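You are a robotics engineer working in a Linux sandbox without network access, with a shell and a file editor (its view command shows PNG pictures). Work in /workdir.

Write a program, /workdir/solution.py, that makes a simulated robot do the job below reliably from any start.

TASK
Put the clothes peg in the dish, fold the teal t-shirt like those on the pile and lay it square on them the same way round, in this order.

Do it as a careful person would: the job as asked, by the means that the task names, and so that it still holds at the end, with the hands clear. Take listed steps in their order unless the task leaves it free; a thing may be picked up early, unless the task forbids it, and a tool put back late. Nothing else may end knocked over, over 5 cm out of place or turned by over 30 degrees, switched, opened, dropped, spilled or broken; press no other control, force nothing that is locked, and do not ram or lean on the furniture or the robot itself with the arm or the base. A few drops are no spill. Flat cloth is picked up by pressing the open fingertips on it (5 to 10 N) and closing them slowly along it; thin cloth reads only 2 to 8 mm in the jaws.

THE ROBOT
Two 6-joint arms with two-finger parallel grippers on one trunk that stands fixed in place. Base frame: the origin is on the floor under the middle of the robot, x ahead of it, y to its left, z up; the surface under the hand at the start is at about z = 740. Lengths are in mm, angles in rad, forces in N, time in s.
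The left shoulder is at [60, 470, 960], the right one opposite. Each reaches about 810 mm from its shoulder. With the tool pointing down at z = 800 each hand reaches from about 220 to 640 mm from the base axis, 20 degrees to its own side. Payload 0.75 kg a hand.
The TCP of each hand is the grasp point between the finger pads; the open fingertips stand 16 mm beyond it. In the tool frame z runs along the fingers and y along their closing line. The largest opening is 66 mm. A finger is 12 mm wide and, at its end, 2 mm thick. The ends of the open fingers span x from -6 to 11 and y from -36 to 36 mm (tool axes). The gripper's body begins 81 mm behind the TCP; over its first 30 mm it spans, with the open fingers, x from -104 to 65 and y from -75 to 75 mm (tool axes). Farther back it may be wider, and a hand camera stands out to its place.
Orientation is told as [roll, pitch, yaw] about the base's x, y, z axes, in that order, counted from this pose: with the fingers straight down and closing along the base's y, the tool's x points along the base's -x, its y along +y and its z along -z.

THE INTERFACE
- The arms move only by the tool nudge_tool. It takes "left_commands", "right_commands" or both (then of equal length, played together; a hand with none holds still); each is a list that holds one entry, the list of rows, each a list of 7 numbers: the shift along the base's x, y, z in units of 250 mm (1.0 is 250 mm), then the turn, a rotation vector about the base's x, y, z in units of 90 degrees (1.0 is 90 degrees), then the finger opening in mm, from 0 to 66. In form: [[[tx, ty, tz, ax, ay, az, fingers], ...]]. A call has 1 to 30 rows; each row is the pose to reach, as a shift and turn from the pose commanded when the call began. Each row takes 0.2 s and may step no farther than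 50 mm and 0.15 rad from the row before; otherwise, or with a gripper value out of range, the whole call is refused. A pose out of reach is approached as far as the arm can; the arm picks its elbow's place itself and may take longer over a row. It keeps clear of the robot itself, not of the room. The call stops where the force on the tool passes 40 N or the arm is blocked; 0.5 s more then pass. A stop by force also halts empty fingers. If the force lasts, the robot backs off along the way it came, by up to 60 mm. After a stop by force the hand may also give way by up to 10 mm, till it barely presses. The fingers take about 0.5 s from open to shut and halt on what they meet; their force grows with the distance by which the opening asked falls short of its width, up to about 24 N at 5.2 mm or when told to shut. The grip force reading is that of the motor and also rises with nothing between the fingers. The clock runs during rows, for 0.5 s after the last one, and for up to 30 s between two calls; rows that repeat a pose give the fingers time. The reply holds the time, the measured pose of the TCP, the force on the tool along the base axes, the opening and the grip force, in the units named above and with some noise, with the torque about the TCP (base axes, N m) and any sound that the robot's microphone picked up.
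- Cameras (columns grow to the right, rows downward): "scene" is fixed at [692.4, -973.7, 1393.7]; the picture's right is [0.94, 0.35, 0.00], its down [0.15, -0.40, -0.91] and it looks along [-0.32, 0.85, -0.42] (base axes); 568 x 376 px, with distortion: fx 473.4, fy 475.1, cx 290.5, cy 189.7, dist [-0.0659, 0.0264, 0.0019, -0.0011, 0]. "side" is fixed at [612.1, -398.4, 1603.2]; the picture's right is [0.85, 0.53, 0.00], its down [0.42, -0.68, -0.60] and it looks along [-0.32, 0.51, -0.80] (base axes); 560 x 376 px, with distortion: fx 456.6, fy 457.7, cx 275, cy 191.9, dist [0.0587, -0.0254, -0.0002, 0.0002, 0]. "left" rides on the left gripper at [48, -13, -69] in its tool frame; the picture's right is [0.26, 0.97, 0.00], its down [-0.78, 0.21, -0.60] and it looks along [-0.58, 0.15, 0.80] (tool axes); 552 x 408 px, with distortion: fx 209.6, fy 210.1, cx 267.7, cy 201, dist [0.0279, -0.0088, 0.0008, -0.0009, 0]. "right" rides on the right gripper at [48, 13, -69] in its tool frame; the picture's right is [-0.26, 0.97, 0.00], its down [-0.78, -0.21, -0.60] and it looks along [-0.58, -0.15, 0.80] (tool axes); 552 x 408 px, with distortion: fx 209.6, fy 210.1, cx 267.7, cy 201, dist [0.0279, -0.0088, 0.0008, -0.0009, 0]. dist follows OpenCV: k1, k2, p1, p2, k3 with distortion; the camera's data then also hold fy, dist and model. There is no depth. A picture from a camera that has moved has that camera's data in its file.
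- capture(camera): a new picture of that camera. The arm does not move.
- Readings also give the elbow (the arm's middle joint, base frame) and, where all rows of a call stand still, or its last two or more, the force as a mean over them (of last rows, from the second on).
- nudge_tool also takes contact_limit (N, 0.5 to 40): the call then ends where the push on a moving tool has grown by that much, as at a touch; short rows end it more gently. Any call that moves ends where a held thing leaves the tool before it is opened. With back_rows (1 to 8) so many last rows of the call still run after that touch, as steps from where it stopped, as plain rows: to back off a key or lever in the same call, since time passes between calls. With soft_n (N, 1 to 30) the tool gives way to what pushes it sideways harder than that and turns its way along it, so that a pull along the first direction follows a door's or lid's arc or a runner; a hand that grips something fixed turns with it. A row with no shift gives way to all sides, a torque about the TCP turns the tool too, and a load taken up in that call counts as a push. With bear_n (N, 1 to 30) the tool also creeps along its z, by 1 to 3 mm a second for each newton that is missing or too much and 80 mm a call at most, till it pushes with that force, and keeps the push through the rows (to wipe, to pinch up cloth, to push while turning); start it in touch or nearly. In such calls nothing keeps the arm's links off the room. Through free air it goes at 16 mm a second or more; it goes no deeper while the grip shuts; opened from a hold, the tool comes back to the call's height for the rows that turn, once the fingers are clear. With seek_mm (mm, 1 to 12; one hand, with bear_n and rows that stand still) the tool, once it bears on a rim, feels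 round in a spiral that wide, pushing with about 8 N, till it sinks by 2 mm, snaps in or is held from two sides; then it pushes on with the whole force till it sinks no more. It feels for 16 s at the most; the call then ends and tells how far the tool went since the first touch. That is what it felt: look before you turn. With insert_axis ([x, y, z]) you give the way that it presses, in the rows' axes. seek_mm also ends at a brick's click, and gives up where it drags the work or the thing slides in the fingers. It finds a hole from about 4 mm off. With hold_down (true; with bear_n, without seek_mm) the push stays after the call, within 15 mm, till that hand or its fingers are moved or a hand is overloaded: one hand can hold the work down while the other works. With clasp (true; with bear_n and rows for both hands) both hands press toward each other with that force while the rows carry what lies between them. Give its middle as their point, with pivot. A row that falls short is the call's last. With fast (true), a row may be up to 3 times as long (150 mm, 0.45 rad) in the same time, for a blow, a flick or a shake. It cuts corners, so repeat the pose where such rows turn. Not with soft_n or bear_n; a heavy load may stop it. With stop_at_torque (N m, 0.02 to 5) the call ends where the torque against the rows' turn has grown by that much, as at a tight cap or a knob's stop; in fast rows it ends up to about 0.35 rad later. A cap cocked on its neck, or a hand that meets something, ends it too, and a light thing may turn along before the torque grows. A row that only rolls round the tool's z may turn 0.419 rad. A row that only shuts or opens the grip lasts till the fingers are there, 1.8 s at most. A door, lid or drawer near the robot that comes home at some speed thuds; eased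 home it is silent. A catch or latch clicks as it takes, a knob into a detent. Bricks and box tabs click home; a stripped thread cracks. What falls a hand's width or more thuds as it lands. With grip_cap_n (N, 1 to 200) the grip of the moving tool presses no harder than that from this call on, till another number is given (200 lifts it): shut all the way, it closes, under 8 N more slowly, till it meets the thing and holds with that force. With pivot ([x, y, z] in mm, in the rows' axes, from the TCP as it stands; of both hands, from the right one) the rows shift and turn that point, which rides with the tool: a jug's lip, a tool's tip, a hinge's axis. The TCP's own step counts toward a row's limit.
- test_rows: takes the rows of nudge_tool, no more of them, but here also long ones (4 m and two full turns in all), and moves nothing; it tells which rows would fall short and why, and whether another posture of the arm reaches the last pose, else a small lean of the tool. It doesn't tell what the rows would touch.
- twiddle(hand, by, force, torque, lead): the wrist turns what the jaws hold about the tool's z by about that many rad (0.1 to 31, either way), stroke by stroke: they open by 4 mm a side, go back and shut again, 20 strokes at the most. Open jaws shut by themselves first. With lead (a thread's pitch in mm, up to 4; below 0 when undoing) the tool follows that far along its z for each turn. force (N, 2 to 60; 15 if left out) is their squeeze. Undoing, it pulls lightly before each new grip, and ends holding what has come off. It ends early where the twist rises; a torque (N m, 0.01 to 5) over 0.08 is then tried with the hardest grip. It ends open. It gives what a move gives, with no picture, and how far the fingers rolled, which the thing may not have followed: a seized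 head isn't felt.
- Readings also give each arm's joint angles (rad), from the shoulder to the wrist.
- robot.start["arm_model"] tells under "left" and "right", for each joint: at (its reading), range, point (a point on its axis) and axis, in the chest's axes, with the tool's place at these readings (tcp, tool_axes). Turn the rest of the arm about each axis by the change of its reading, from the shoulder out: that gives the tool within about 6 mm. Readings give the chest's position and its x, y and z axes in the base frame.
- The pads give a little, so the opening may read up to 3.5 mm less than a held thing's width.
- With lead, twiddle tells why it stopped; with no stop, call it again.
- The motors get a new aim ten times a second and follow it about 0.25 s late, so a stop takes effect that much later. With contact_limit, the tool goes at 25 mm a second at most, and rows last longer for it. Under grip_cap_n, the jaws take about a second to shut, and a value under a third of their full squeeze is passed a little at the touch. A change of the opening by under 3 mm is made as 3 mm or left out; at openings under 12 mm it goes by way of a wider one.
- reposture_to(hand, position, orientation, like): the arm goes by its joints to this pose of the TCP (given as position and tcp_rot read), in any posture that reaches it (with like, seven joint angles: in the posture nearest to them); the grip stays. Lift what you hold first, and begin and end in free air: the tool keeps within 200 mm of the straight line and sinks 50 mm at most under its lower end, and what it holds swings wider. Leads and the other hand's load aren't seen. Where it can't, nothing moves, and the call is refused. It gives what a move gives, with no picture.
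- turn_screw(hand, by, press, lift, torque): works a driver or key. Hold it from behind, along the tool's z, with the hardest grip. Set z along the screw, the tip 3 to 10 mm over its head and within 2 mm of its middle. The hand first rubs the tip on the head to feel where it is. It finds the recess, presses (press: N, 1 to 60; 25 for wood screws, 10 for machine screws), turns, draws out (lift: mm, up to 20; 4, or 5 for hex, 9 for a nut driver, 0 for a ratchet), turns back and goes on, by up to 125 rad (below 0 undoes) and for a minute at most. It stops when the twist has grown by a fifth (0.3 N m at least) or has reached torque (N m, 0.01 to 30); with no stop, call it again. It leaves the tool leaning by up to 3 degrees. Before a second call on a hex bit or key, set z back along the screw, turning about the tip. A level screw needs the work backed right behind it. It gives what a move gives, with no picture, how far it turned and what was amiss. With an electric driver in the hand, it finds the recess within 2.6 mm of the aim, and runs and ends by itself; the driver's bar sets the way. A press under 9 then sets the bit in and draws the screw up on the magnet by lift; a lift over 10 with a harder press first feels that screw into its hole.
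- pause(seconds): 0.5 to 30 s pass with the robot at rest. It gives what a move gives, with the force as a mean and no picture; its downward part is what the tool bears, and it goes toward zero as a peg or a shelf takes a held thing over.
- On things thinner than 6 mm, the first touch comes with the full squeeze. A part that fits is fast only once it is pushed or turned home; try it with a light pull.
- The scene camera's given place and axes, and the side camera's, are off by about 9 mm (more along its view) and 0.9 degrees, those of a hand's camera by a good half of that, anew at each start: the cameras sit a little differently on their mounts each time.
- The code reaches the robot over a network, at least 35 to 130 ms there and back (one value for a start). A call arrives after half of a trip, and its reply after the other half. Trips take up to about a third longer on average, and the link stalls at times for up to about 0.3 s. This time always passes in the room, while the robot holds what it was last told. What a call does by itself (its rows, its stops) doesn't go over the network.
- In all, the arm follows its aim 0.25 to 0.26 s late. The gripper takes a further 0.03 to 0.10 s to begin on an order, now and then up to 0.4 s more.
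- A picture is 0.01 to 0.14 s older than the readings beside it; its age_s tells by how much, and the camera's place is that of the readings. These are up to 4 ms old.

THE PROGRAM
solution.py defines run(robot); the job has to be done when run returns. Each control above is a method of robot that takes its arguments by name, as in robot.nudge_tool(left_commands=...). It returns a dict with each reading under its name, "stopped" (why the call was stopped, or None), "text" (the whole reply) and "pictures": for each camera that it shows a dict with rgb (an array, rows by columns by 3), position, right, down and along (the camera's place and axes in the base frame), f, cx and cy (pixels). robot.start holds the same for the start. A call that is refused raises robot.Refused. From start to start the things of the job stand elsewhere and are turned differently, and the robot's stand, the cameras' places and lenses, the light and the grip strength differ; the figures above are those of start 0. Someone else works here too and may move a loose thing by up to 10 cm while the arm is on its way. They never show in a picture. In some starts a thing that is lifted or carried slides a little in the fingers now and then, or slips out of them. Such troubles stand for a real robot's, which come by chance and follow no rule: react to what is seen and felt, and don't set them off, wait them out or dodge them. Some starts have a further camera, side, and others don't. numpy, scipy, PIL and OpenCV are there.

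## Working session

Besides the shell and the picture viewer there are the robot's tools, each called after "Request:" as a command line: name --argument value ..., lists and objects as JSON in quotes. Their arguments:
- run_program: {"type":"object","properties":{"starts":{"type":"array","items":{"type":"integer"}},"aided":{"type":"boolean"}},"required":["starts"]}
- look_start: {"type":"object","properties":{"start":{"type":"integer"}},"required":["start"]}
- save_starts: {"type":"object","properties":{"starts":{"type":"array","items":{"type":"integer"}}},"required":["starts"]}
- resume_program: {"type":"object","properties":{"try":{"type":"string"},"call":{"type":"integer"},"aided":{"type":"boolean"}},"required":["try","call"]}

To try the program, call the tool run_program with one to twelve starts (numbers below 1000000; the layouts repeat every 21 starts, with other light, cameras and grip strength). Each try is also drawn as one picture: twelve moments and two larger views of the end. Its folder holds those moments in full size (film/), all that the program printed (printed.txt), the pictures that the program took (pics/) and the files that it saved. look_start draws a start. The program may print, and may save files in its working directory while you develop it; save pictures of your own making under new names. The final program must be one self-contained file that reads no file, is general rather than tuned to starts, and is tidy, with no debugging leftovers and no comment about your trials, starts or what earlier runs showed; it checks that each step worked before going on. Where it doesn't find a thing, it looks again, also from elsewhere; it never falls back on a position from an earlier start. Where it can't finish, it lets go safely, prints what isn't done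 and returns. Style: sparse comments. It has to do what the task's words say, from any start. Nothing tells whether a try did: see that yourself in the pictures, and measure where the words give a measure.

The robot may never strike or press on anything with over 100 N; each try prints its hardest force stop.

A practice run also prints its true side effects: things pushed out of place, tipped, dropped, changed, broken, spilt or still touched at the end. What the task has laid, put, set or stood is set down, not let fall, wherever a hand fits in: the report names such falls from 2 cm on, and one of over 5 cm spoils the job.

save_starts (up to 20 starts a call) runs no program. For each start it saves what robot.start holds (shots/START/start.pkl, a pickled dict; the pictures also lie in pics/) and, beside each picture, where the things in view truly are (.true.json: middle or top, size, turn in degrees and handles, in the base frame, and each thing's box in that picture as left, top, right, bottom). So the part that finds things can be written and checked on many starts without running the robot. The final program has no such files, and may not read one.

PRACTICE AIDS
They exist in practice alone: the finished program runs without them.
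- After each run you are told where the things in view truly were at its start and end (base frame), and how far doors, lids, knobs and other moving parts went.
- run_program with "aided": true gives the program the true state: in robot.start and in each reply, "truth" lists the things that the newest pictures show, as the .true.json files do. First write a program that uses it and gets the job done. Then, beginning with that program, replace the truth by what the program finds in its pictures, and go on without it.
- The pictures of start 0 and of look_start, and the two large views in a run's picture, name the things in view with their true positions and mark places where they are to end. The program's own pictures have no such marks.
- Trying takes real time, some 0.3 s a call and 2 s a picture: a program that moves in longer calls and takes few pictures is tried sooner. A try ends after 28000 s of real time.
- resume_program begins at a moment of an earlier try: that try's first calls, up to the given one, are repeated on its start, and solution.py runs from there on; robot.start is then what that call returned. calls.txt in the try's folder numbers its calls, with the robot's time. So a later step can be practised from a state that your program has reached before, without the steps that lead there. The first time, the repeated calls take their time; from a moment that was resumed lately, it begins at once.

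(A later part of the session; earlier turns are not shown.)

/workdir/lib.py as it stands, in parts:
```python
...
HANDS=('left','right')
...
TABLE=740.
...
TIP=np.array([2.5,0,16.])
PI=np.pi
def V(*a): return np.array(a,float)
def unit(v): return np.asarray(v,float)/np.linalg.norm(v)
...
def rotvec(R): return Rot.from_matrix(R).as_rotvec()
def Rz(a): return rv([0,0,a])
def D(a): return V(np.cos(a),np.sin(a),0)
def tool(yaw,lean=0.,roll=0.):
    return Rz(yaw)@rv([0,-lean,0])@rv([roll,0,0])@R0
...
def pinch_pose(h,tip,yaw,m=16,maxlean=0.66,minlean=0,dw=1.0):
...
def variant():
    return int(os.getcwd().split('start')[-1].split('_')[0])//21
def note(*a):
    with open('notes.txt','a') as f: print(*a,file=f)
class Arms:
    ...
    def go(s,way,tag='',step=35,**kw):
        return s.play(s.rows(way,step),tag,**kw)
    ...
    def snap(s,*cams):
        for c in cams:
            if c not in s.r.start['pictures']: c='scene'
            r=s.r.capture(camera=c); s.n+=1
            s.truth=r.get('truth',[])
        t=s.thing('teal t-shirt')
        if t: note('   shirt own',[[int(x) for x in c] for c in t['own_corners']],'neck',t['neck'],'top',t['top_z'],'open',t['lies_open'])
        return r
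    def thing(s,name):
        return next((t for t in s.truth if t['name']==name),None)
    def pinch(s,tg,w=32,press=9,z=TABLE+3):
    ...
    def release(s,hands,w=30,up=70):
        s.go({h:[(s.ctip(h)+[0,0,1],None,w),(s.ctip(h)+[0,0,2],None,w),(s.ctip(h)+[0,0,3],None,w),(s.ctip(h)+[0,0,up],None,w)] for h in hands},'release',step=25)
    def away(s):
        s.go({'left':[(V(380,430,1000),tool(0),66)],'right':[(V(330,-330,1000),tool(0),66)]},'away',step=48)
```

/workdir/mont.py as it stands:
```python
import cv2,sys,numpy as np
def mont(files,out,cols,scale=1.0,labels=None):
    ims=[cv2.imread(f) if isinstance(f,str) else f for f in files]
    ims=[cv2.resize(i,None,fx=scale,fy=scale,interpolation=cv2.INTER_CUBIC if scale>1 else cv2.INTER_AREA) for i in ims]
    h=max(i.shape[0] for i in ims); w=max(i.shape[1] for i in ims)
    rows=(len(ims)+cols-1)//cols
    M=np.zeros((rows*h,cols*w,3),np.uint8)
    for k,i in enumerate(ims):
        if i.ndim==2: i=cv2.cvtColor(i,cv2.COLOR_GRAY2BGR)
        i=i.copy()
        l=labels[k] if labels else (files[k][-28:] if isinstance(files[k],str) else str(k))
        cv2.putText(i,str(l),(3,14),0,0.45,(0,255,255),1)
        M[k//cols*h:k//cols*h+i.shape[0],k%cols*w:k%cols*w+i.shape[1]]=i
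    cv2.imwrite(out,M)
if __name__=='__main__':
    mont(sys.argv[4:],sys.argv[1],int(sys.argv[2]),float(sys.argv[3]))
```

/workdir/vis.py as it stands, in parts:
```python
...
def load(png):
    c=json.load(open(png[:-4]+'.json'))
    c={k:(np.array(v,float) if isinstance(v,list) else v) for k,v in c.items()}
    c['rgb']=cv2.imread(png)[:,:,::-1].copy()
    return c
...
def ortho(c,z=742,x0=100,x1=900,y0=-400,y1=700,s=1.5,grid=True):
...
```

Request:
run_program --starts '[4,25,46,67,88]' --aided true

```text
start 4: the program ran to its end; ended at 33 s after 23 calls; force stops 0; side effects: none; picture: runs/004_start4/film.png
truly, at the start (base frame, mm): clothes peg middle [334.0, -112.0, 748.0], turned 7.0 degrees; class dish top [545.0, 460.0, 745.0], turned -90.0 degrees; teal t-shirt middle [468.0, 90.0, 742.0], its own corners (two of the hem, then the upper outer ends) [[237.0, 256.0, 742.0], [237.0, -77.0, 742.0], [583.0, -163.0, 743.0], [583.0, 342.0, 743.0]], the middle of its top edge [671.0, 90.0, 742.0], 100% lying open; folded teal t-shirt middle [363.0, 433.0, 771.0], turned -86.0 degrees; folded teal t-shirt middle [364.0, 439.0, 750.0], turned -88.0 degrees; dish middle [545.0, 460.0, 755.0], turned -90.0 degrees
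truly, at the end (base frame, mm): clothes peg middle [364.0, -166.0, 748.0], turned 2.0 degrees; class dish top [545.0, 460.0, 745.0], turned -90.0 degrees; teal t-shirt middle [357.0, 72.0, 747.0], its own corners (two of the hem, then the upper outer ends) [[308.0, -158.0, 742.0], [397.0, -153.0, 742.0], [326.0, 175.0, 741.0], [389.0, 188.0, 745.0]], the middle of its top edge [353.0, 269.0, 742.0], 56% lying open; folded teal t-shirt middle [363.0, 433.0, 771.0], turned -86.0 degrees; folded teal t-shirt middle [364.0, 439.0, 750.0], turned -88.0 degrees; flavour card middle [255.0, -410.0, 773.0], turned -90.0 degrees; napkin middle [440.0, -330.0, 755.0], its own corners [[436.0, -238.0, 741.0], [396.0, -324.0, 741.0], [434.0, -487.0, 741.0], [569.0, -301.0, 741.0]], 31% lying open; dish middle [545.0, 460.0, 755.0], turned -90.0 degrees; iced petit four middle [277.0, -530.0, 764.0], turned -96.0 degrees; iced petit four middle [277.0, -607.0, 763.0], turned -92.0 degrees; sample plate middle [277.0, -645.0, 743.0], turned -90.0 degrees; door lever middle [39.0, 672.0, 1021.0], turned to -0.0 degrees (shut 0.0, open 40.0); iced petit four middle [277.0, -684.0, 763.0], turned -86.0 degrees
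truly, parts that move: door lever turns from 0 (shut) to 40 (open) degrees: -0 at the start, -0 to -0 on the way, -0 at the end

start 25: the program ran to its end; ended at 35 s after 23 calls; force stops 0; side effects: none; picture: runs/004_start25/film.png
truly, at the start (base frame, mm): clothes peg middle [334.0, -112.0, 748.0], turned 7.0 degrees; class dish top [545.0, 460.0, 745.0], turned -90.0 degrees; teal t-shirt middle [468.0, 90.0, 742.0], its own corners (two of the hem, then the upper outer ends) [[237.0, 257.0, 742.0], [237.0, -76.0, 742.0], [583.0, -162.0, 743.0], [583.0, 342.0, 743.0]], the middle of its top edge [671.0, 90.0, 742.0], 100% lying open; folded teal t-shirt middle [363.0, 433.0, 771.0], turned -85.0 degrees; folded teal t-shirt middle [364.0, 439.0, 750.0], turned -88.0 degrees; dish middle [545.0, 460.0, 755.0], turned -90.0 degrees; napkin middle [440.0, -330.0, 755.0], its own corners [[436.0, -238.0, 741.0], [396.0, -324.0, 741.0], [435.0, -487.0, 741.0], [569.0, -301.0, 741.0]], 31% lying open; door lever middle [39.0, 672.0, 1021.0], turned to -0.0 degrees (shut 0.0, open 40.0)
truly, at the end (base frame, mm): clothes peg middle [358.0, -166.0, 748.0], turned 0.0 degrees; class dish top [545.0, 460.0, 745.0], turned -90.0 degrees; teal t-shirt middle [365.0, 71.0, 747.0], its own corners (two of the hem, then the upper outer ends) [[314.0, -157.0, 746.0], [388.0, -155.0, 742.0], [312.0, 177.0, 741.0], [420.0, 184.0, 751.0]], the middle of its top edge [368.0, 270.0, 742.0], 53% lying open; folded teal t-shirt middle [363.0, 433.0, 771.0], turned -85.0 degrees; folded teal t-shirt middle [364.0, 439.0, 750.0], turned -88.0 degrees; flavour card middle [255.0, -410.0, 773.0], turned -90.0 degrees; napkin middle [440.0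, -330.0, 755.0], its own corners [[436.0, -238.0, 741.0], [396.0, -324.0, 741.0], [435.0, -487.0, 741.0], [569.0, -301.0, 741.0]], 31% lying open; dish middle [545.0, 460.0, 755.0], turned -90.0 degrees; iced petit four middle [277.0, -530.0, 764.0], turned -96.0 degrees; iced petit four middle [277.0, -607.0, 763.0], turned -92.0 degrees; door lever middle [39.0, 672.0, 1021.0], turned to -0.0 degrees (shut 0.0, open 40.0); sample plate middle [277.0, -645.0, 743.0], turned -90.0 degrees; iced petit four middle [277.0, -684.0, 763.0], turned -86.0 degrees
truly, parts that move: door lever turns from 0 (shut) to 40 (open) degrees: -0 at the start, -0 to -0 on the way, -0 at the end

start 46: the program ran to its end; ended at 43 s after 23 calls; force stops 0; side effects: none; picture: runs/004_start46/film.png
truly, at the start (base frame, mm): clothes peg middle [334.0, -112.0, 748.0], turned 7.0 degrees; class dish top [545.0, 460.0, 745.0], turned -90.0 degrees; teal t-shirt middle [468.0, 90.0, 742.0], its own corners (two of the hem, then the upper outer ends) [[237.0, 257.0, 742.0], [237.0, -76.0, 742.0], [583.0, -162.0, 743.0], [583.0, 342.0, 743.0]], the middle of its top edge [671.0, 90.0, 742.0], 100% lying open; folded teal t-shirt middle [363.0, 433.0, 771.0], turned -85.0 degrees; folded teal t-shirt middle [364.0, 439.0, 750.0], turned -88.0 degrees; dish middle [545.0, 460.0, 755.0], turned -90.0 degrees; napkin middle [440.0, -330.0, 755.0], its own corners [[436.0, -238.0, 741.0], [396.0, -324.0, 741.0], [435.0, -487.0, 741.0], [569.0, -301.0, 741.0]], 31% lying open
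truly, at the end (base frame, mm): clothes peg middle [358.0, -161.0, 748.0], turned -7.0 degrees; class dish top [545.0, 460.0, 745.0], turned -90.0 degrees; teal t-shirt middle [375.0, 70.0, 747.0], its own corners (two of the hem, then the upper outer ends) [[345.0, -155.0, 759.0], [406.0, -158.0, 748.0], [308.0, 179.0, 741.0], [429.0, 188.0, 745.0]], the middle of its top edge [376.0, 269.0, 742.0], 51% lying open; folded teal t-shirt middle [363.0, 433.0, 771.0], turned -85.0 degrees; folded teal t-shirt middle [364.0, 439.0, 750.0], turned -88.0 degrees; flavour card middle [255.0, -410.0, 773.0], turned -90.0 degrees; napkin middle [440.0, -330.0, 755.0], its own corners [[436.0, -238.0, 741.0], [396.0, -324.0, 741.0], [435.0, -487.0, 741.0], [569.0, -301.0, 741.0]], 31% lying open; dish middle [545.0, 460.0, 755.0], turned -90.0 degrees; iced petit four middle [277.0, -530.0, 764.0], turned -96.0 degrees; iced petit four middle [277.0, -607.0, 763.0], turned -92.0 degrees; door lever middle [39.0, 672.0, 1021.0], turned to -0.0 degrees (shut 0.0, open 40.0); sample plate middle [277.0, -645.0, 743.0], turned -90.0 degrees; iced petit four middle [277.0, -684.0, 763.0], turned -86.0 degrees
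truly, parts that move: door lever turns from 0 (shut) to 40 (open) degrees: -0 at the start, -0 to -0 on the way, -0 at the end

start 67: the program ran to its end; ended at 35 s after 23 calls; force stops 0; side effects: none; picture: runs/004_start67/film.png
truly, at the start (base frame, mm): clothes peg middle [334.0, -112.0, 748.0], turned 7.0 degrees; class dish top [545.0, 460.0, 745.0], turned -90.0 degrees; teal t-shirt middle [468.0, 90.0, 742.0], its own corners (two of the hem, then the upper outer ends) [[237.0, 256.0, 742.0], [237.0, -77.0, 742.0], [583.0, -163.0, 743.0], [583.0, 342.0, 743.0]], the middle of its top edge [671.0, 90.0, 742.0], 100% lying open; folded teal t-shirt middle [363.0, 433.0, 771.0], turned -86.0 degrees; folded teal t-shirt middle [364.0, 439.0, 750.0], turned -88.0 degrees; dish middle [545.0, 460.0, 755.0], turned -90.0 degrees; napkin middle [440.0, -330.0, 755.0], its own corners [[436.0, -238.0, 741.0], [396.0, -324.0, 741.0], [434.0, -487.0, 741.0], [569.0, -301.0, 741.0]], 31% lying open
truly, at the end (base frame, mm): clothes peg middle [351.0, -154.0, 748.0], turned -12.0 degrees; class dish top [545.0, 460.0, 745.0], turned -90.0 degrees; teal t-shirt middle [365.0, 72.0, 747.0], its own corners (two of the hem, then the upper outer ends) [[320.0, -149.0, 759.0], [412.0, -157.0, 742.0], [313.0, 169.0, 741.0], [413.0, 186.0, 748.0]], the middle of its top edge [371.0, 270.0, 742.0], 53% lying open; folded teal t-shirt middle [363.0, 433.0, 771.0], turned -86.0 degrees; folded teal t-shirt middle [364.0, 439.0, 750.0], turned -88.0 degrees; flavour card middle [255.0, -410.0, 773.0], turned -90.0 degrees; napkin middle [440.0, -330.0, 755.0], its own corners [[436.0, -238.0, 741.0], [396.0, -324.0, 741.0], [434.0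, -487.0, 741.0], [569.0, -301.0, 741.0]], 31% lying open; dish middle [545.0, 460.0, 755.0], turned -90.0 degrees; iced petit four middle [277.0, -530.0, 764.0], turned -96.0 degrees; iced petit four middle [277.0, -607.0, 763.0], turned -92.0 degrees; door lever middle [39.0, 672.0, 1021.0], turned to -0.0 degrees (shut 0.0, open 40.0); sample plate middle [277.0, -645.0, 743.0], turned -90.0 degrees; iced petit four middle [277.0, -684.0, 763.0], turned -86.0 degrees
truly, parts that move: door lever turns from 0 (shut) to 40 (open) degrees: -0 at the start, -0 to -0 on the way, -0 at the end

start 88: the program crashed; ended at 0 s after 3 calls; force stops 0; side effects: none; picture: runs/004_start88/film.png
truly, at the start (base frame, mm): clothes peg middle [334.0, -112.0, 748.0], turned 7.0 degrees; class dish top [545.0, 460.0, 745.0], turned -90.0 degrees; teal t-shirt middle [468.0, 90.0, 742.0], its own corners (two of the hem, then the upper outer ends) [[237.0, 256.0, 742.0], [237.0, -77.0, 742.0], [583.0, -163.0, 743.0], [583.0, 342.0, 743.0]], the middle of its top edge [671.0, 90.0, 742.0], 100% lying open; folded teal t-shirt middle [363.0, 433.0, 771.0], turned -86.0 degrees; folded teal t-shirt middle [364.0, 439.0, 750.0], turned -88.0 degrees; dish middle [545.0, 460.0, 755.0], turned -90.0 degrees; napkin middle [440.0, -330.0, 755.0], its own corners [[436.0, -238.0, 741.0], [396.0, -324.0, 741.0], [434.0, -487.0, 741.0], [569.0, -301.0, 741.0]], 31% lying open
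truly, at the end (base frame, mm): clothes peg middle [334.0, -112.0, 748.0], turned 7.0 degrees; class dish top [545.0, 460.0, 745.0], turned -90.0 degrees; teal t-shirt middle [468.0, 90.0, 742.0], its own corners (two of the hem, then the upper outer ends) [[237.0, 256.0, 742.0], [237.0, -77.0, 742.0], [583.0, -163.0, 743.0], [583.0, 342.0, 743.0]], the middle of its top edge [671.0, 90.0, 742.0], 100% lying open; folded teal t-shirt middle [363.0, 433.0, 771.0], turned -86.0 degrees; folded teal t-shirt middle [364.0, 439.0, 750.0], turned -88.0 degrees; dish middle [545.0, 460.0, 755.0], turned -90.0 degrees; napkin middle [440.0, -330.0, 755.0], its own corners [[436.0, -238.0, 741.0], [396.0, -324.0, 741.0], [434.0, -487.0, 741.0], [569.0, -301.0, 741.0]], 31% lying open
Traceback (most recent call last):
  File "solution.py", line 16, in run
    if var==4: return probe(A)
                      ~~~~~^^^
  File "solution.py", line 11, in probe
    k=int(t.split('row ')[1].split()[0].strip(',:')) if 'row ' in t else 0
      ~~~^^^^^^^^^^^^^^^^^^^^^^^^^^^^^^^^^^^^^^^^^^^
ValueError: invalid literal for int() with base 10: 'is'
```

```bash
cd /workdir; cat runs/004_start4/notes.txt runs/004_start88/notes.txt | cut -c1-250;  python3 mont.py v/a.png 4 0.85 $(for s in 4 25 46 67; do ls runs/004_start$s/pics/*side.png | grep -v 000_ | sed -n '2p;3p;4p;5p'; done)
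```

```text
[1] hover t=2.4 r=3 |l 633,184,757 lag=4,-0,4 F=-12,6,2 gap=31.9 |r 274,-33,765 lag=-2,3,-4 F=0,2,2 gap=31.9
[2] settle t=3.2 r=4 |l 637,183,760 lag=4,1,5 F=-12,6,4 gap=31.9 |r 272,-34,759 lag=-1,7,-2 F=-1,-4,2 gap=31.9
[3] press t=4.4 r=11 |l 640,181,744 lag=1,2,-5 F=-0,-0,7 gap=31.9 |r 272,-32,742 lag=-2,5,-10 F=-1,-6,10 gap=32.1
[4] close t=7.5 r=47 |l 641,182,743 lag=-0,2,-5 F=1,0,6 gap=2.7 |r 273,-28,743 lag=-2,1,-11 F=-1,-3,9 gap=3.1
[5] drag t=9.5 r=70 |l 633,188,747 lag=4,-4,5 F=-13,7,3 gap=2.7 |r 381,-130,749 lag=6,5,6 F=5,6,-4 gap=3.1
[6] release t=11.2 r=88 |r 379,-132,817 lag=8,7,8 F=-0,1,-4 gap=30.2
   shirt own [[236, 109, 742], [356, -157, 742], [631, -141, 742], [539, 312, 743]] neck [683.0, 119.0, 742.0] top 773.0 open 0.93
[8] hover t=13.1 r=113 |r 283,41,764 lag=6,11,-3 F=-3,-7,1 gap=33.2
[9] settle t=14.0 r=123 |r 289,52,759 lag=7,10,-1 F=-6,-12,2 gap=33.2
[10] press t=15.6 r=147 |r 291,59,743 lag=4,4,-10 F=-3,-7,9 gap=31.5
[11] close t=17.8 r=177 |r 293,61,742 lag=3,2,-10 F=-0,-1,8 gap=3.4
[12] up t=22.1 r=236 |l 315,242,1125 lag=-5,2,-0 F=5,-5,3 gap=2.5 |r 309,-121,1123 lag=1,-3,2 F=-2,-2,-5 gap=3.4
   shirt own [[290, -156, 1077], [311, -151, 880], [312, 185, 792], [271, 195, 988]] neck [301.0, 270.0, 1041.0] top 1138.0 open 0.15
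[15] down t=25.2 r=269 |l 464,244,928 lag=4,0,-0 F=-7,4,-1 gap=2.5 |r 463,-125,927 lag=5,1,1 F=-9,-8,-2 gap=3.4
   shirt own [[445, -157, 880], [401, -153, 742], [329, 176, 741], [432, 190, 789]] neck [455.0, 271.0, 842.0] top 941.0 open 0.3
[18] back t=28.2 r=305 |l 276,246,761 lag=-0,-2,-7 F=1,-0,2 gap=2.5 |r 276,-129,759 lag=0,5,-5 F=2,2,2 gap=3.1
   shirt own [[307, -158, 742], [397, -153, 742], [327, 175, 741], [389, 189, 745]] neck [353.0, 271.0, 742.0] top 774.0 open 0.54
[20] release t=30.0 r=319 |l 274,249,821 lag=2,-5,3 F=-1,1,-3 gap=29.6 |r 273,-132,819 lag=3,8,5 F=0,-0,-4 gap=30.2
[21] away t=33.0 r=323 |l 377,426,998 lag=3,4,2 F=-6,-0,-2 gap=65.5 |r 327,-331,996 lag=3,1,4 F=0,0,-3 gap=65.9
   shirt own [[308, -158, 742], [397, -153, 742], [326, 175, 741], [389, 188, 745]] neck [353.0, 269.0, 742.0] top 767.0 open 0.56
right 0 0 0 742 first bad x 200  the arm would meet the robot's body; short by 4.0 mm and 0.
right 0 0 0 800 first bad x 180  the arm would meet the robot's body; short by 9.0 mm and 0.
```

View /workdir/v/a.png

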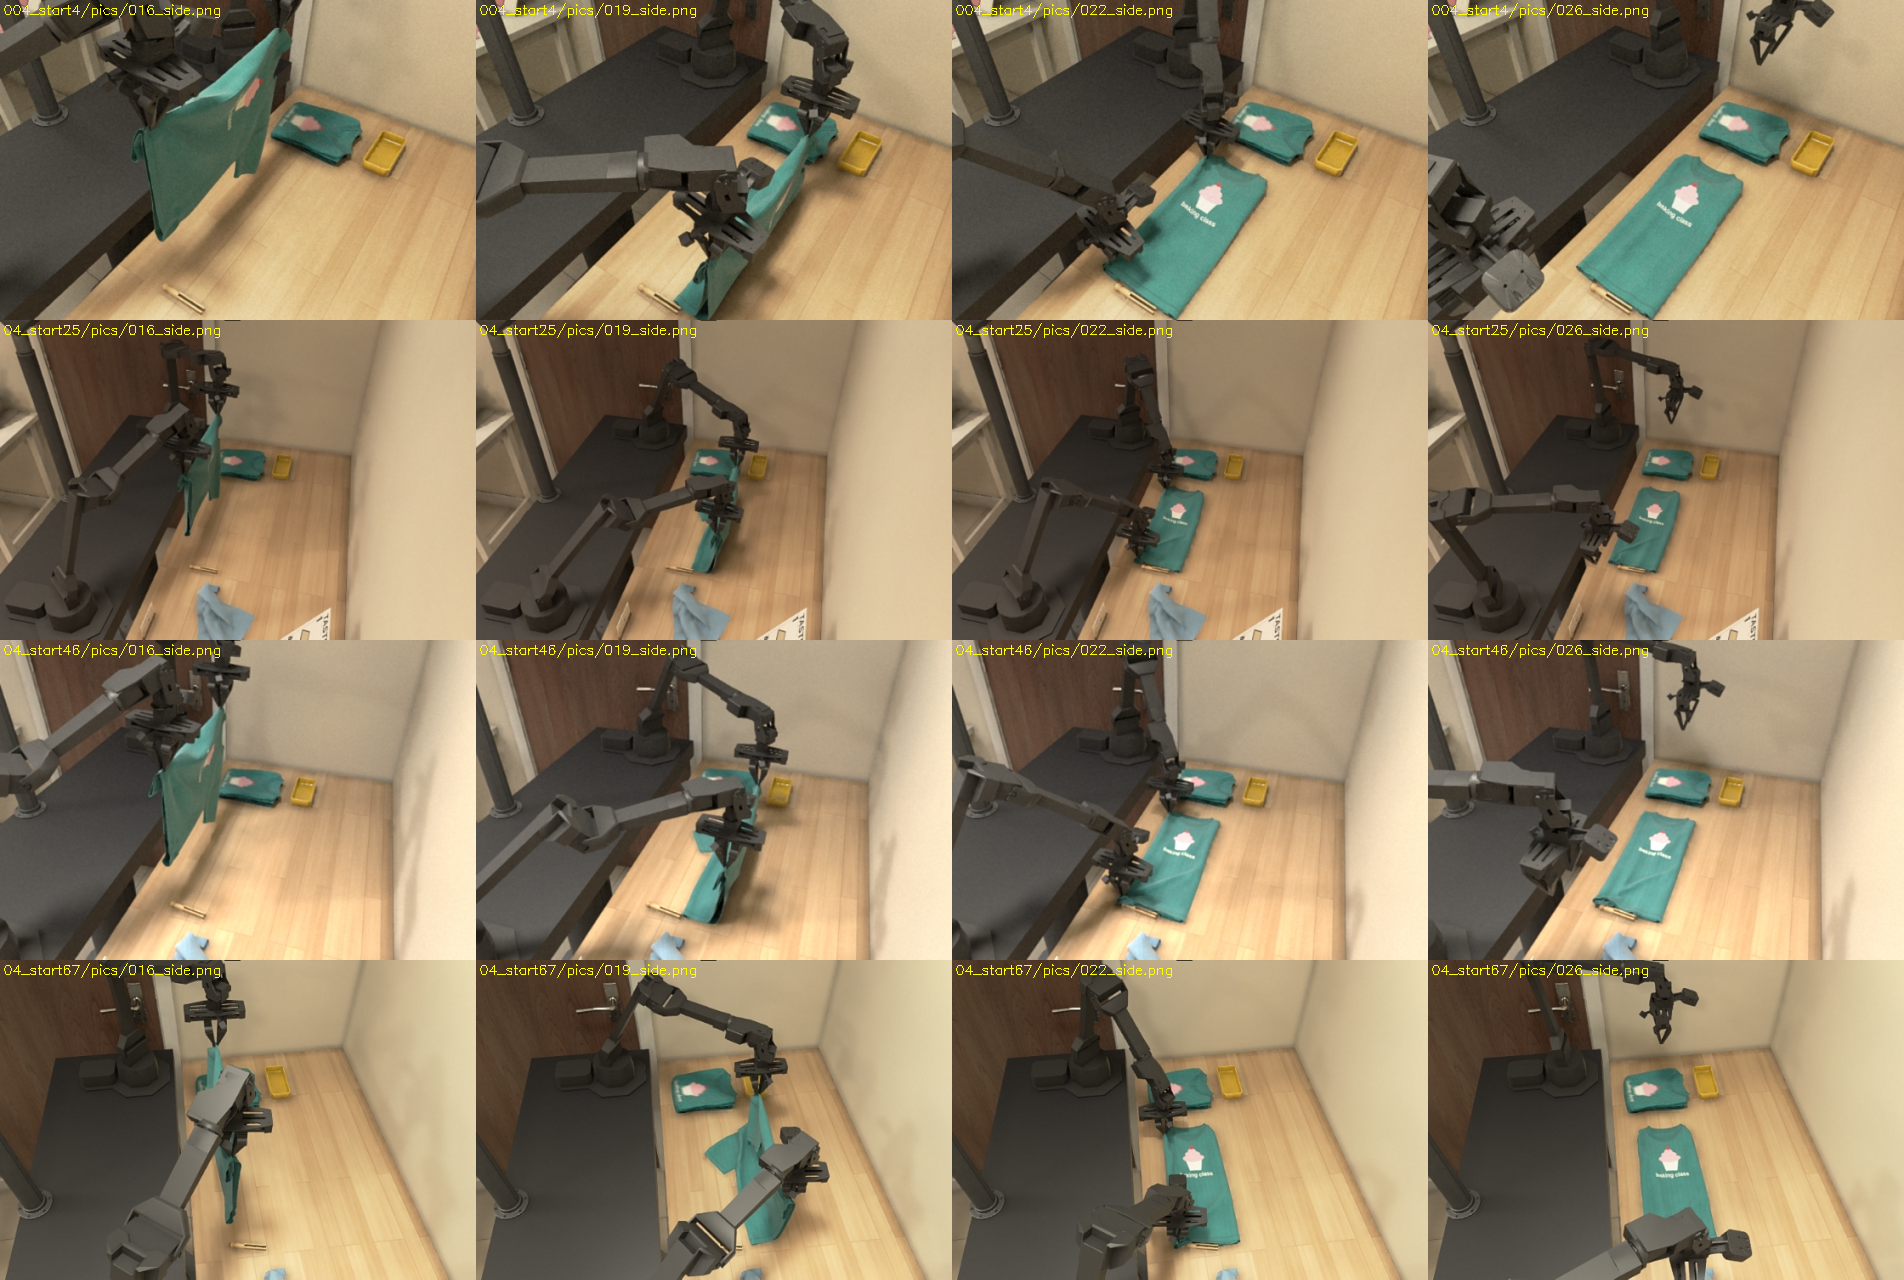

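```bash
cd /workdir; python3 -c "
from vis import *
from mont import mont
mont([ortho(load(f'runs/004_start{s}/pics/026_side.png'),z=748,x0=200,x1=550,y0=-250,y1=350,s=0.8) for s in (4,25,46,67)],'v/a.png',2)
"
cat > solution.py <<'E'
import sys; sys.path.insert(0,'/workdir')
from lib import *
def run(robot):
    A=Arms(robot); z=TABLE
    A.snap('side')
    sh=A.thing('teal t-shirt')
    p=V(360,60,z)
    A.pinch({'left':(p,tool(0))},w=36,z=TABLE+6)
    A.snap('left')
    px,py,pa=363,433,np.radians(4)
    e=D(pa); c=V(px,py,782)
    A.go({'left':[(p+[0,0,150],tool(0),0),(p+[0,30,300],tool(0),0)]},'lift')
    A.snap('side','scene')
    R=tool(-PI/2+pa)
    A.go({'left':[(c+e*115+[0,0,255],R,0)]},'carry')
    A.snap('side','scene')
    A.go({'left':[(c+e*115+[0,0,225],R,0),(c+[0,0,115],R,0)]},'lay',step=25)
    A.snap('side','scene')
    A.go({'left':[(c-e*112+[0,0,22],R,0)]},'lay',step=25)
    A.snap('side','scene')
    A.release(['left'])
    A.go({'left':[(V(380,430,1050),tool(0),66)]},step=48)
    A.snap('side','scene','left')
E
```

```text
(no output)
```

View /workdir/v/a.png

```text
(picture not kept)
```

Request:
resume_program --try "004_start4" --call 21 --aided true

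```text
start 4: the program ran to its end; ended at 55 s after 23 calls; force stops 0; side effects: none; picture: runs/005_start4/film.png
truly, at the start (base frame, mm): clothes peg middle [334.0, -112.0, 748.0], turned 7.0 degrees; class dish top [545.0, 460.0, 745.0], turned -90.0 degrees; teal t-shirt middle [468.0, 90.0, 742.0], its own corners (two of the hem, then the upper outer ends) [[237.0, 256.0, 742.0], [237.0, -77.0, 742.0], [583.0, -163.0, 743.0], [583.0, 342.0, 743.0]], the middle of its top edge [671.0, 90.0, 742.0], 100% lying open; folded teal t-shirt middle [363.0, 433.0, 771.0], turned -86.0 degrees; folded teal t-shirt middle [364.0, 439.0, 750.0], turned -88.0 degrees; dish middle [545.0, 460.0, 755.0], turned -90.0 degrees
truly, at the end (base frame, mm): clothes peg middle [364.0, -166.0, 748.0], turned 2.0 degrees; class dish top [545.0, 460.0, 745.0], turned -90.0 degrees; teal t-shirt middle [380.0, 453.0, 804.0], its own corners (two of the hem, then the upper outer ends) [[414.0, 507.0, 784.0], [409.0, 400.0, 783.0], [497.0, 420.0, 771.0], [481.0, 497.0, 781.0]], the middle of its top edge [449.0, 491.0, 790.0], 22% lying open; flavour card middle [255.0, -410.0, 773.0], turned -90.0 degrees; napkin middle [440.0, -330.0, 755.0], its own corners [[436.0, -238.0, 741.0], [396.0, -324.0, 741.0], [434.0, -487.0, 741.0], [569.0, -301.0, 741.0]], 31% lying open; folded teal t-shirt middle [363.0, 433.0, 771.0], turned -86.0 degrees; folded teal t-shirt middle [364.0, 439.0, 750.0], turned -88.0 degrees; iced petit four middle [277.0, -530.0, 764.0], turned -96.0 degrees; dish middle [545.0, 460.0, 755.0], turned -90.0 degrees; iced petit four middle [277.0, -607.0, 763.0], turned -92.0 degrees; sample plate middle [277.0, -645.0, 743.0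], turned -90.0 degrees; door lever middle [39.0, 672.0, 1021.0], turned to -0.0 degrees (shut 0.0, open 40.0); iced petit four middle [277.0, -684.0, 763.0], turned -86.0 degrees
truly, parts that move: door lever turns from 0 (shut) to 40 (open) degrees: -0 at the start, -0 to -0 on the way, -0 at the end
```

```bash
cd /workdir; R=$(ls -d runs/005*); echo $R; cut -c1-200 $R/notes.txt;  python3 mont.py v/b.png 4 0.85 $(ls $R/pics/*.png | tail -13 | grep -v -E '000_')
```

```text
runs/005_start4
   shirt own [[308, -158, 742], [397, -153, 742], [326, 175, 741], [389, 188, 745]] neck [353.0, 269.0, 742.0] top 767.0 open 0.56
[2] hover t=35.6 r=4 |l 363,67,768 lag=-3,-7,-4 F=-3,4,3 gap=35.7
[3] settle t=36.3 r=5 |l 361,64,762 lag=-4,-11,-2 F=-4,6,3 gap=35.7
[4] press t=37.5 r=10 |l 362,62,742 lag=-5,-9,-8 F=-3,5,6 gap=35.7
[5] close t=40.2 r=37 |l 364,59,742 lag=-7,-6,-8 F=-0,2,8 gap=2.7
   shirt own [[309, -152, 742], [394, -148, 742], [324, 167, 741], [391, 178, 746]] neck [354.0, 256.0, 742.0] top 767.0 open 0.52
[7] lift t=42.8 r=57 |l 361,89,1028 lag=-1,1,12 F=0,-2,-4 gap=2.7
   shirt own [[294, 53, 793], [389, 8, 796], [374, 91, 777], [338, 100, 789]] neck [328.0, 108.0, 826.0] top 1039.0 open 0.14
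[10] carry t=45.8 r=80 |l 476,443,1037 lag=1,-2,0 F=-7,-0,-4 gap=2.5
   shirt own [[435, 504, 800], [410, 400, 800], [490, 430, 782], [489, 470, 796]] neck [492.0, 482.0, 834.0] top 1047.0 open 0.14
[13] lay t=48.2 r=110 |l 368,437,901 lag=-5,-4,-4 F=6,0,-0 gap=2.5
   shirt own [[438, 508, 783], [410, 402, 783], [484, 431, 753], [487, 472, 741]] neck [498.0, 484.0, 756.0] top 912.0 open 0.18
[16] lay t=50.1 r=139 |l 255,429,811 lag=-4,-4,-7 F=5,1,-2 gap=2.5
   shirt own [[414, 507, 783], [409, 399, 783], [496, 420, 776], [478, 498, 783]] neck [446.0, 490.0, 795.0] top 842.0 open 0.21
[19] release t=51.9 r=162 |l 250,428,878 lag=1,-3,-4 F=-1,1,-3 gap=29.6
[20]  t=54.7 r=165 |l 383,431,1054 lag=-3,-1,-4 F=-5,0,-3 gap=65.5
   shirt own [[414, 507, 784], [409, 400, 783], [497, 420, 771], [481, 497, 781]] neck [449.0, 491.0, 790.0] top 840.0 open 0.22
```

View /workdir/v/b.png

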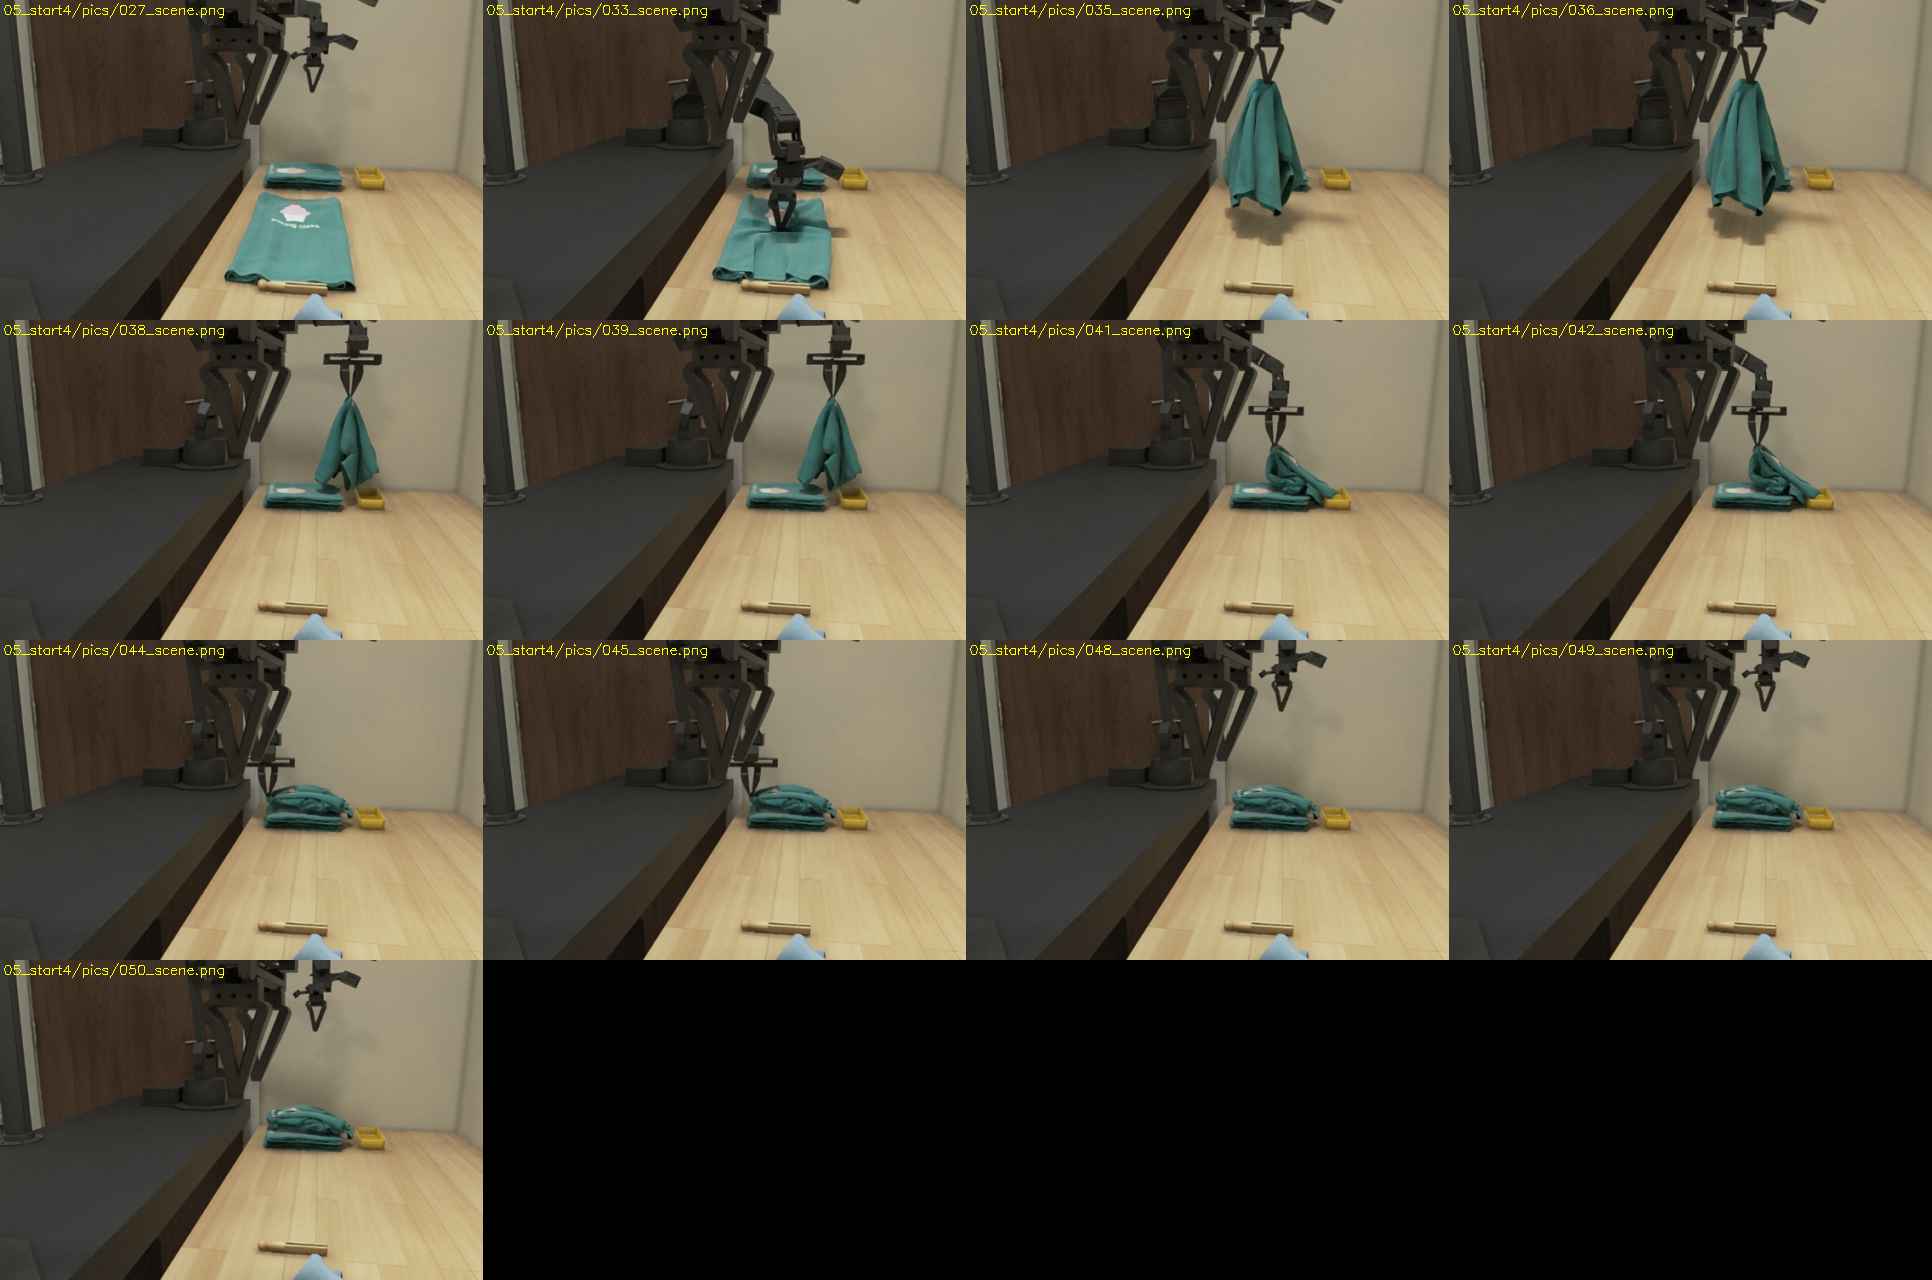

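```bash
cd /workdir; sed -i "s/if c not in s.r.start\['pictures'\]: c='scene'/pass/; s/            r=s.r.capture(camera=c); s.n+=1/            try: r=s.r.capture(camera=c); s.n+=1\n            except s.r.Refused: continue/" lib.py
cat > solution.py <<'E'
import sys,re; sys.path.insert(0,'/workdir')
from lib import *
def probe(A):
    for h,y in (('right',0),('left',500)):
      for yaw,lean,roll in ((0,0,0),(0,-.25,0),(PI/2,0,0),(-PI/2,0,0),(-PI/2,0,.4),(-PI/2,0,-.4),(0,.4,0)):
        o=[]
        for z in ((742,800) if h=='right' else (790,850,900,1020)):
            R=tool(yaw,lean,roll); p0,Rc=A.cmd[h]
            rows=[[*map(float,(V(x,y,z)-R@TIP-p0)/250),*map(float,rotvec(R@Rc.T)/(PI/2)),30] for x in range(350,100,-10)]
            t=A.r.test_rows(**{h+'_commands':[rows]})['text']
            m=re.search(r'row (\d+): ([^;]*)',t)
            o.append((z,360-10*int(m[1]),m[2][-12:]) if m else (z,'ok'))
        note(h,round(yaw,2),lean,roll,o)
def run(robot):
    var=variant()
    A=Arms(robot); z=TABLE
    if var==6: return probe(A)
    sh=A.thing('teal t-shirt')
    pile=max([t for t in A.truth if t['name'].startswith('folded')],key=lambda t:t['centre'][2])
    x0=sh['own_corners'][0][0]; y0=sh['neck'][1]
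    S=lambda u,v,h=0:V(x0+u,y0+v,z+h)
    W=90
    pl,pr=S(400,W),S(35,-120)
    Rl=pinch_pose('left',pl,0); Rr=tool(0)
    A.pinch({'left':(pl,Rl),'right':(pr,Rr)})
    th=0.33; pl2=V(610,175,z)
    A.go({'left':[(pl+(pl2-pl)*k+[0,0,12],Rz(k*th)@Rl,0) for k in (0,.5,1)],'right':[(pl+(pl2-pl)*k+Rz(k*th)@(pr-pl)*0.95+[0,0,15],Rz(k*th)@Rr,0) for k in (0,.5,1)]},'drag')
    A.release(['right'])
    A.snap('side')
    c=np.array(A.thing('teal t-shirt')['own_corners'][0])
    pr=c+Rz(th)@V(30,W-166.5,0)
    A.pinch({'right':(pr,tool(th))})
    L=368
    th=[.3,.5][var%2]; C=V(465,[90,70][var%2],z); n=D(th+PI/2)
    def two(v,h):
        d=D(th)*L/2; c=C+n*v+[0,0,h]
        return {'left':(c+d,tool(th),0),'right':(c-d,tool(th),0)}
    def seq(*ks):
        ks=[two(*k) for k in ks]
        return {h:[k[h] for k in ks] for h in HANDS}
    hr=180; H=342
    A.go(seq((30,80),(20,250),(H-hr-92,H+30)),'up')
    A.go(seq((H-hr-92,H+3),(-100,hr)),'down',step=25)
    A.go(seq((-65,hr-10),(22,75),(92,14)),'back',step=25)
    A.release(HANDS)
    A.go({'left':[(V(430,300,900),tool(th-PI/2,.45),32)],'right':[(V(400,-150,900),tool(th+PI/2,.55),32)]},step=48)
    A.snap('side')
    t=A.thing('teal t-shirt'); hem=(V(*t['own_corners'][0])+t['own_corners'][1])/2; neck=V(*t['neck'])
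    e=unit(neck-hem); th=np.arctan2(e[1],e[0]); n=D(th+PI/2); M=hem+e*218
    G=72
    pl,pr=M+n*G,M-n*G
    Rl=tool(th-PI/2,.45); Rr=pinch_pose('right',pr,th+PI/2,minlean=.45,dw=3)
    A.pinch({'left':(pl,Rl),'right':(pr,Rr)},w=36,z=z+7)
    def two(c,a,h):
        c=V(*c[:2],z+h); d=D(a+PI/2)*G
        return {'left':(c+d,Rz(a-th)@Rl,0),'right':(c-d,Rz(a-th)@Rr,0)}
    a=[-.45,-.45,-.2,-.2,-.45,-.45][var]; F=V(350,95,z); e=D(a)
    A.go(seq((M,th,120),(M,th,250),(F+e*222,a,255)),'up')
    A.snap('side','scene')
    A.go(seq((F+e*222,a,228),(F+e*100,a,115),(F,a,22)),'lay',step=25)
    if var>=4:
        A.release(HANDS); A.away(); A.snap('side','scene'); return
    A.release(['right'])
    A.go({'right':[(V(330,-330,1000),tool(0),66)]},step=48)
    A.snap('side','scene')
    pa=np.radians(pile['yaw']+90); P=V(*pile['centre'][:2],782)
    T=P+Rz(pa)@V(-108,G,0)
    Rt=lambda a:tool(a-PI/2,.1)
    ax=T+D(pa-.65)*190
    k1=V(P[0]+45,P[1]-130,z+60)
    k2=ax+D(pa+2.1)*190
    A.go({'left':[(k1,Rt(-.55),0),(k1*.6+k2*.4+[0,0,15],Rt(-.55),0)]},'drag',step=25)
    A.snap('side','scene')
    A.go({'left':[(k2+[0,0,22],Rt(pa-.4),0),(T+[0,0,22],Rt(pa),0)]},'drag',step=25)
    A.snap('side','scene')
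    A.release(['left'])
    A.go({'left':[(V(380,430,1050),tool(0),66)]},step=48)
    A.snap('side','scene','left')
E
```

```text
(no output)
```

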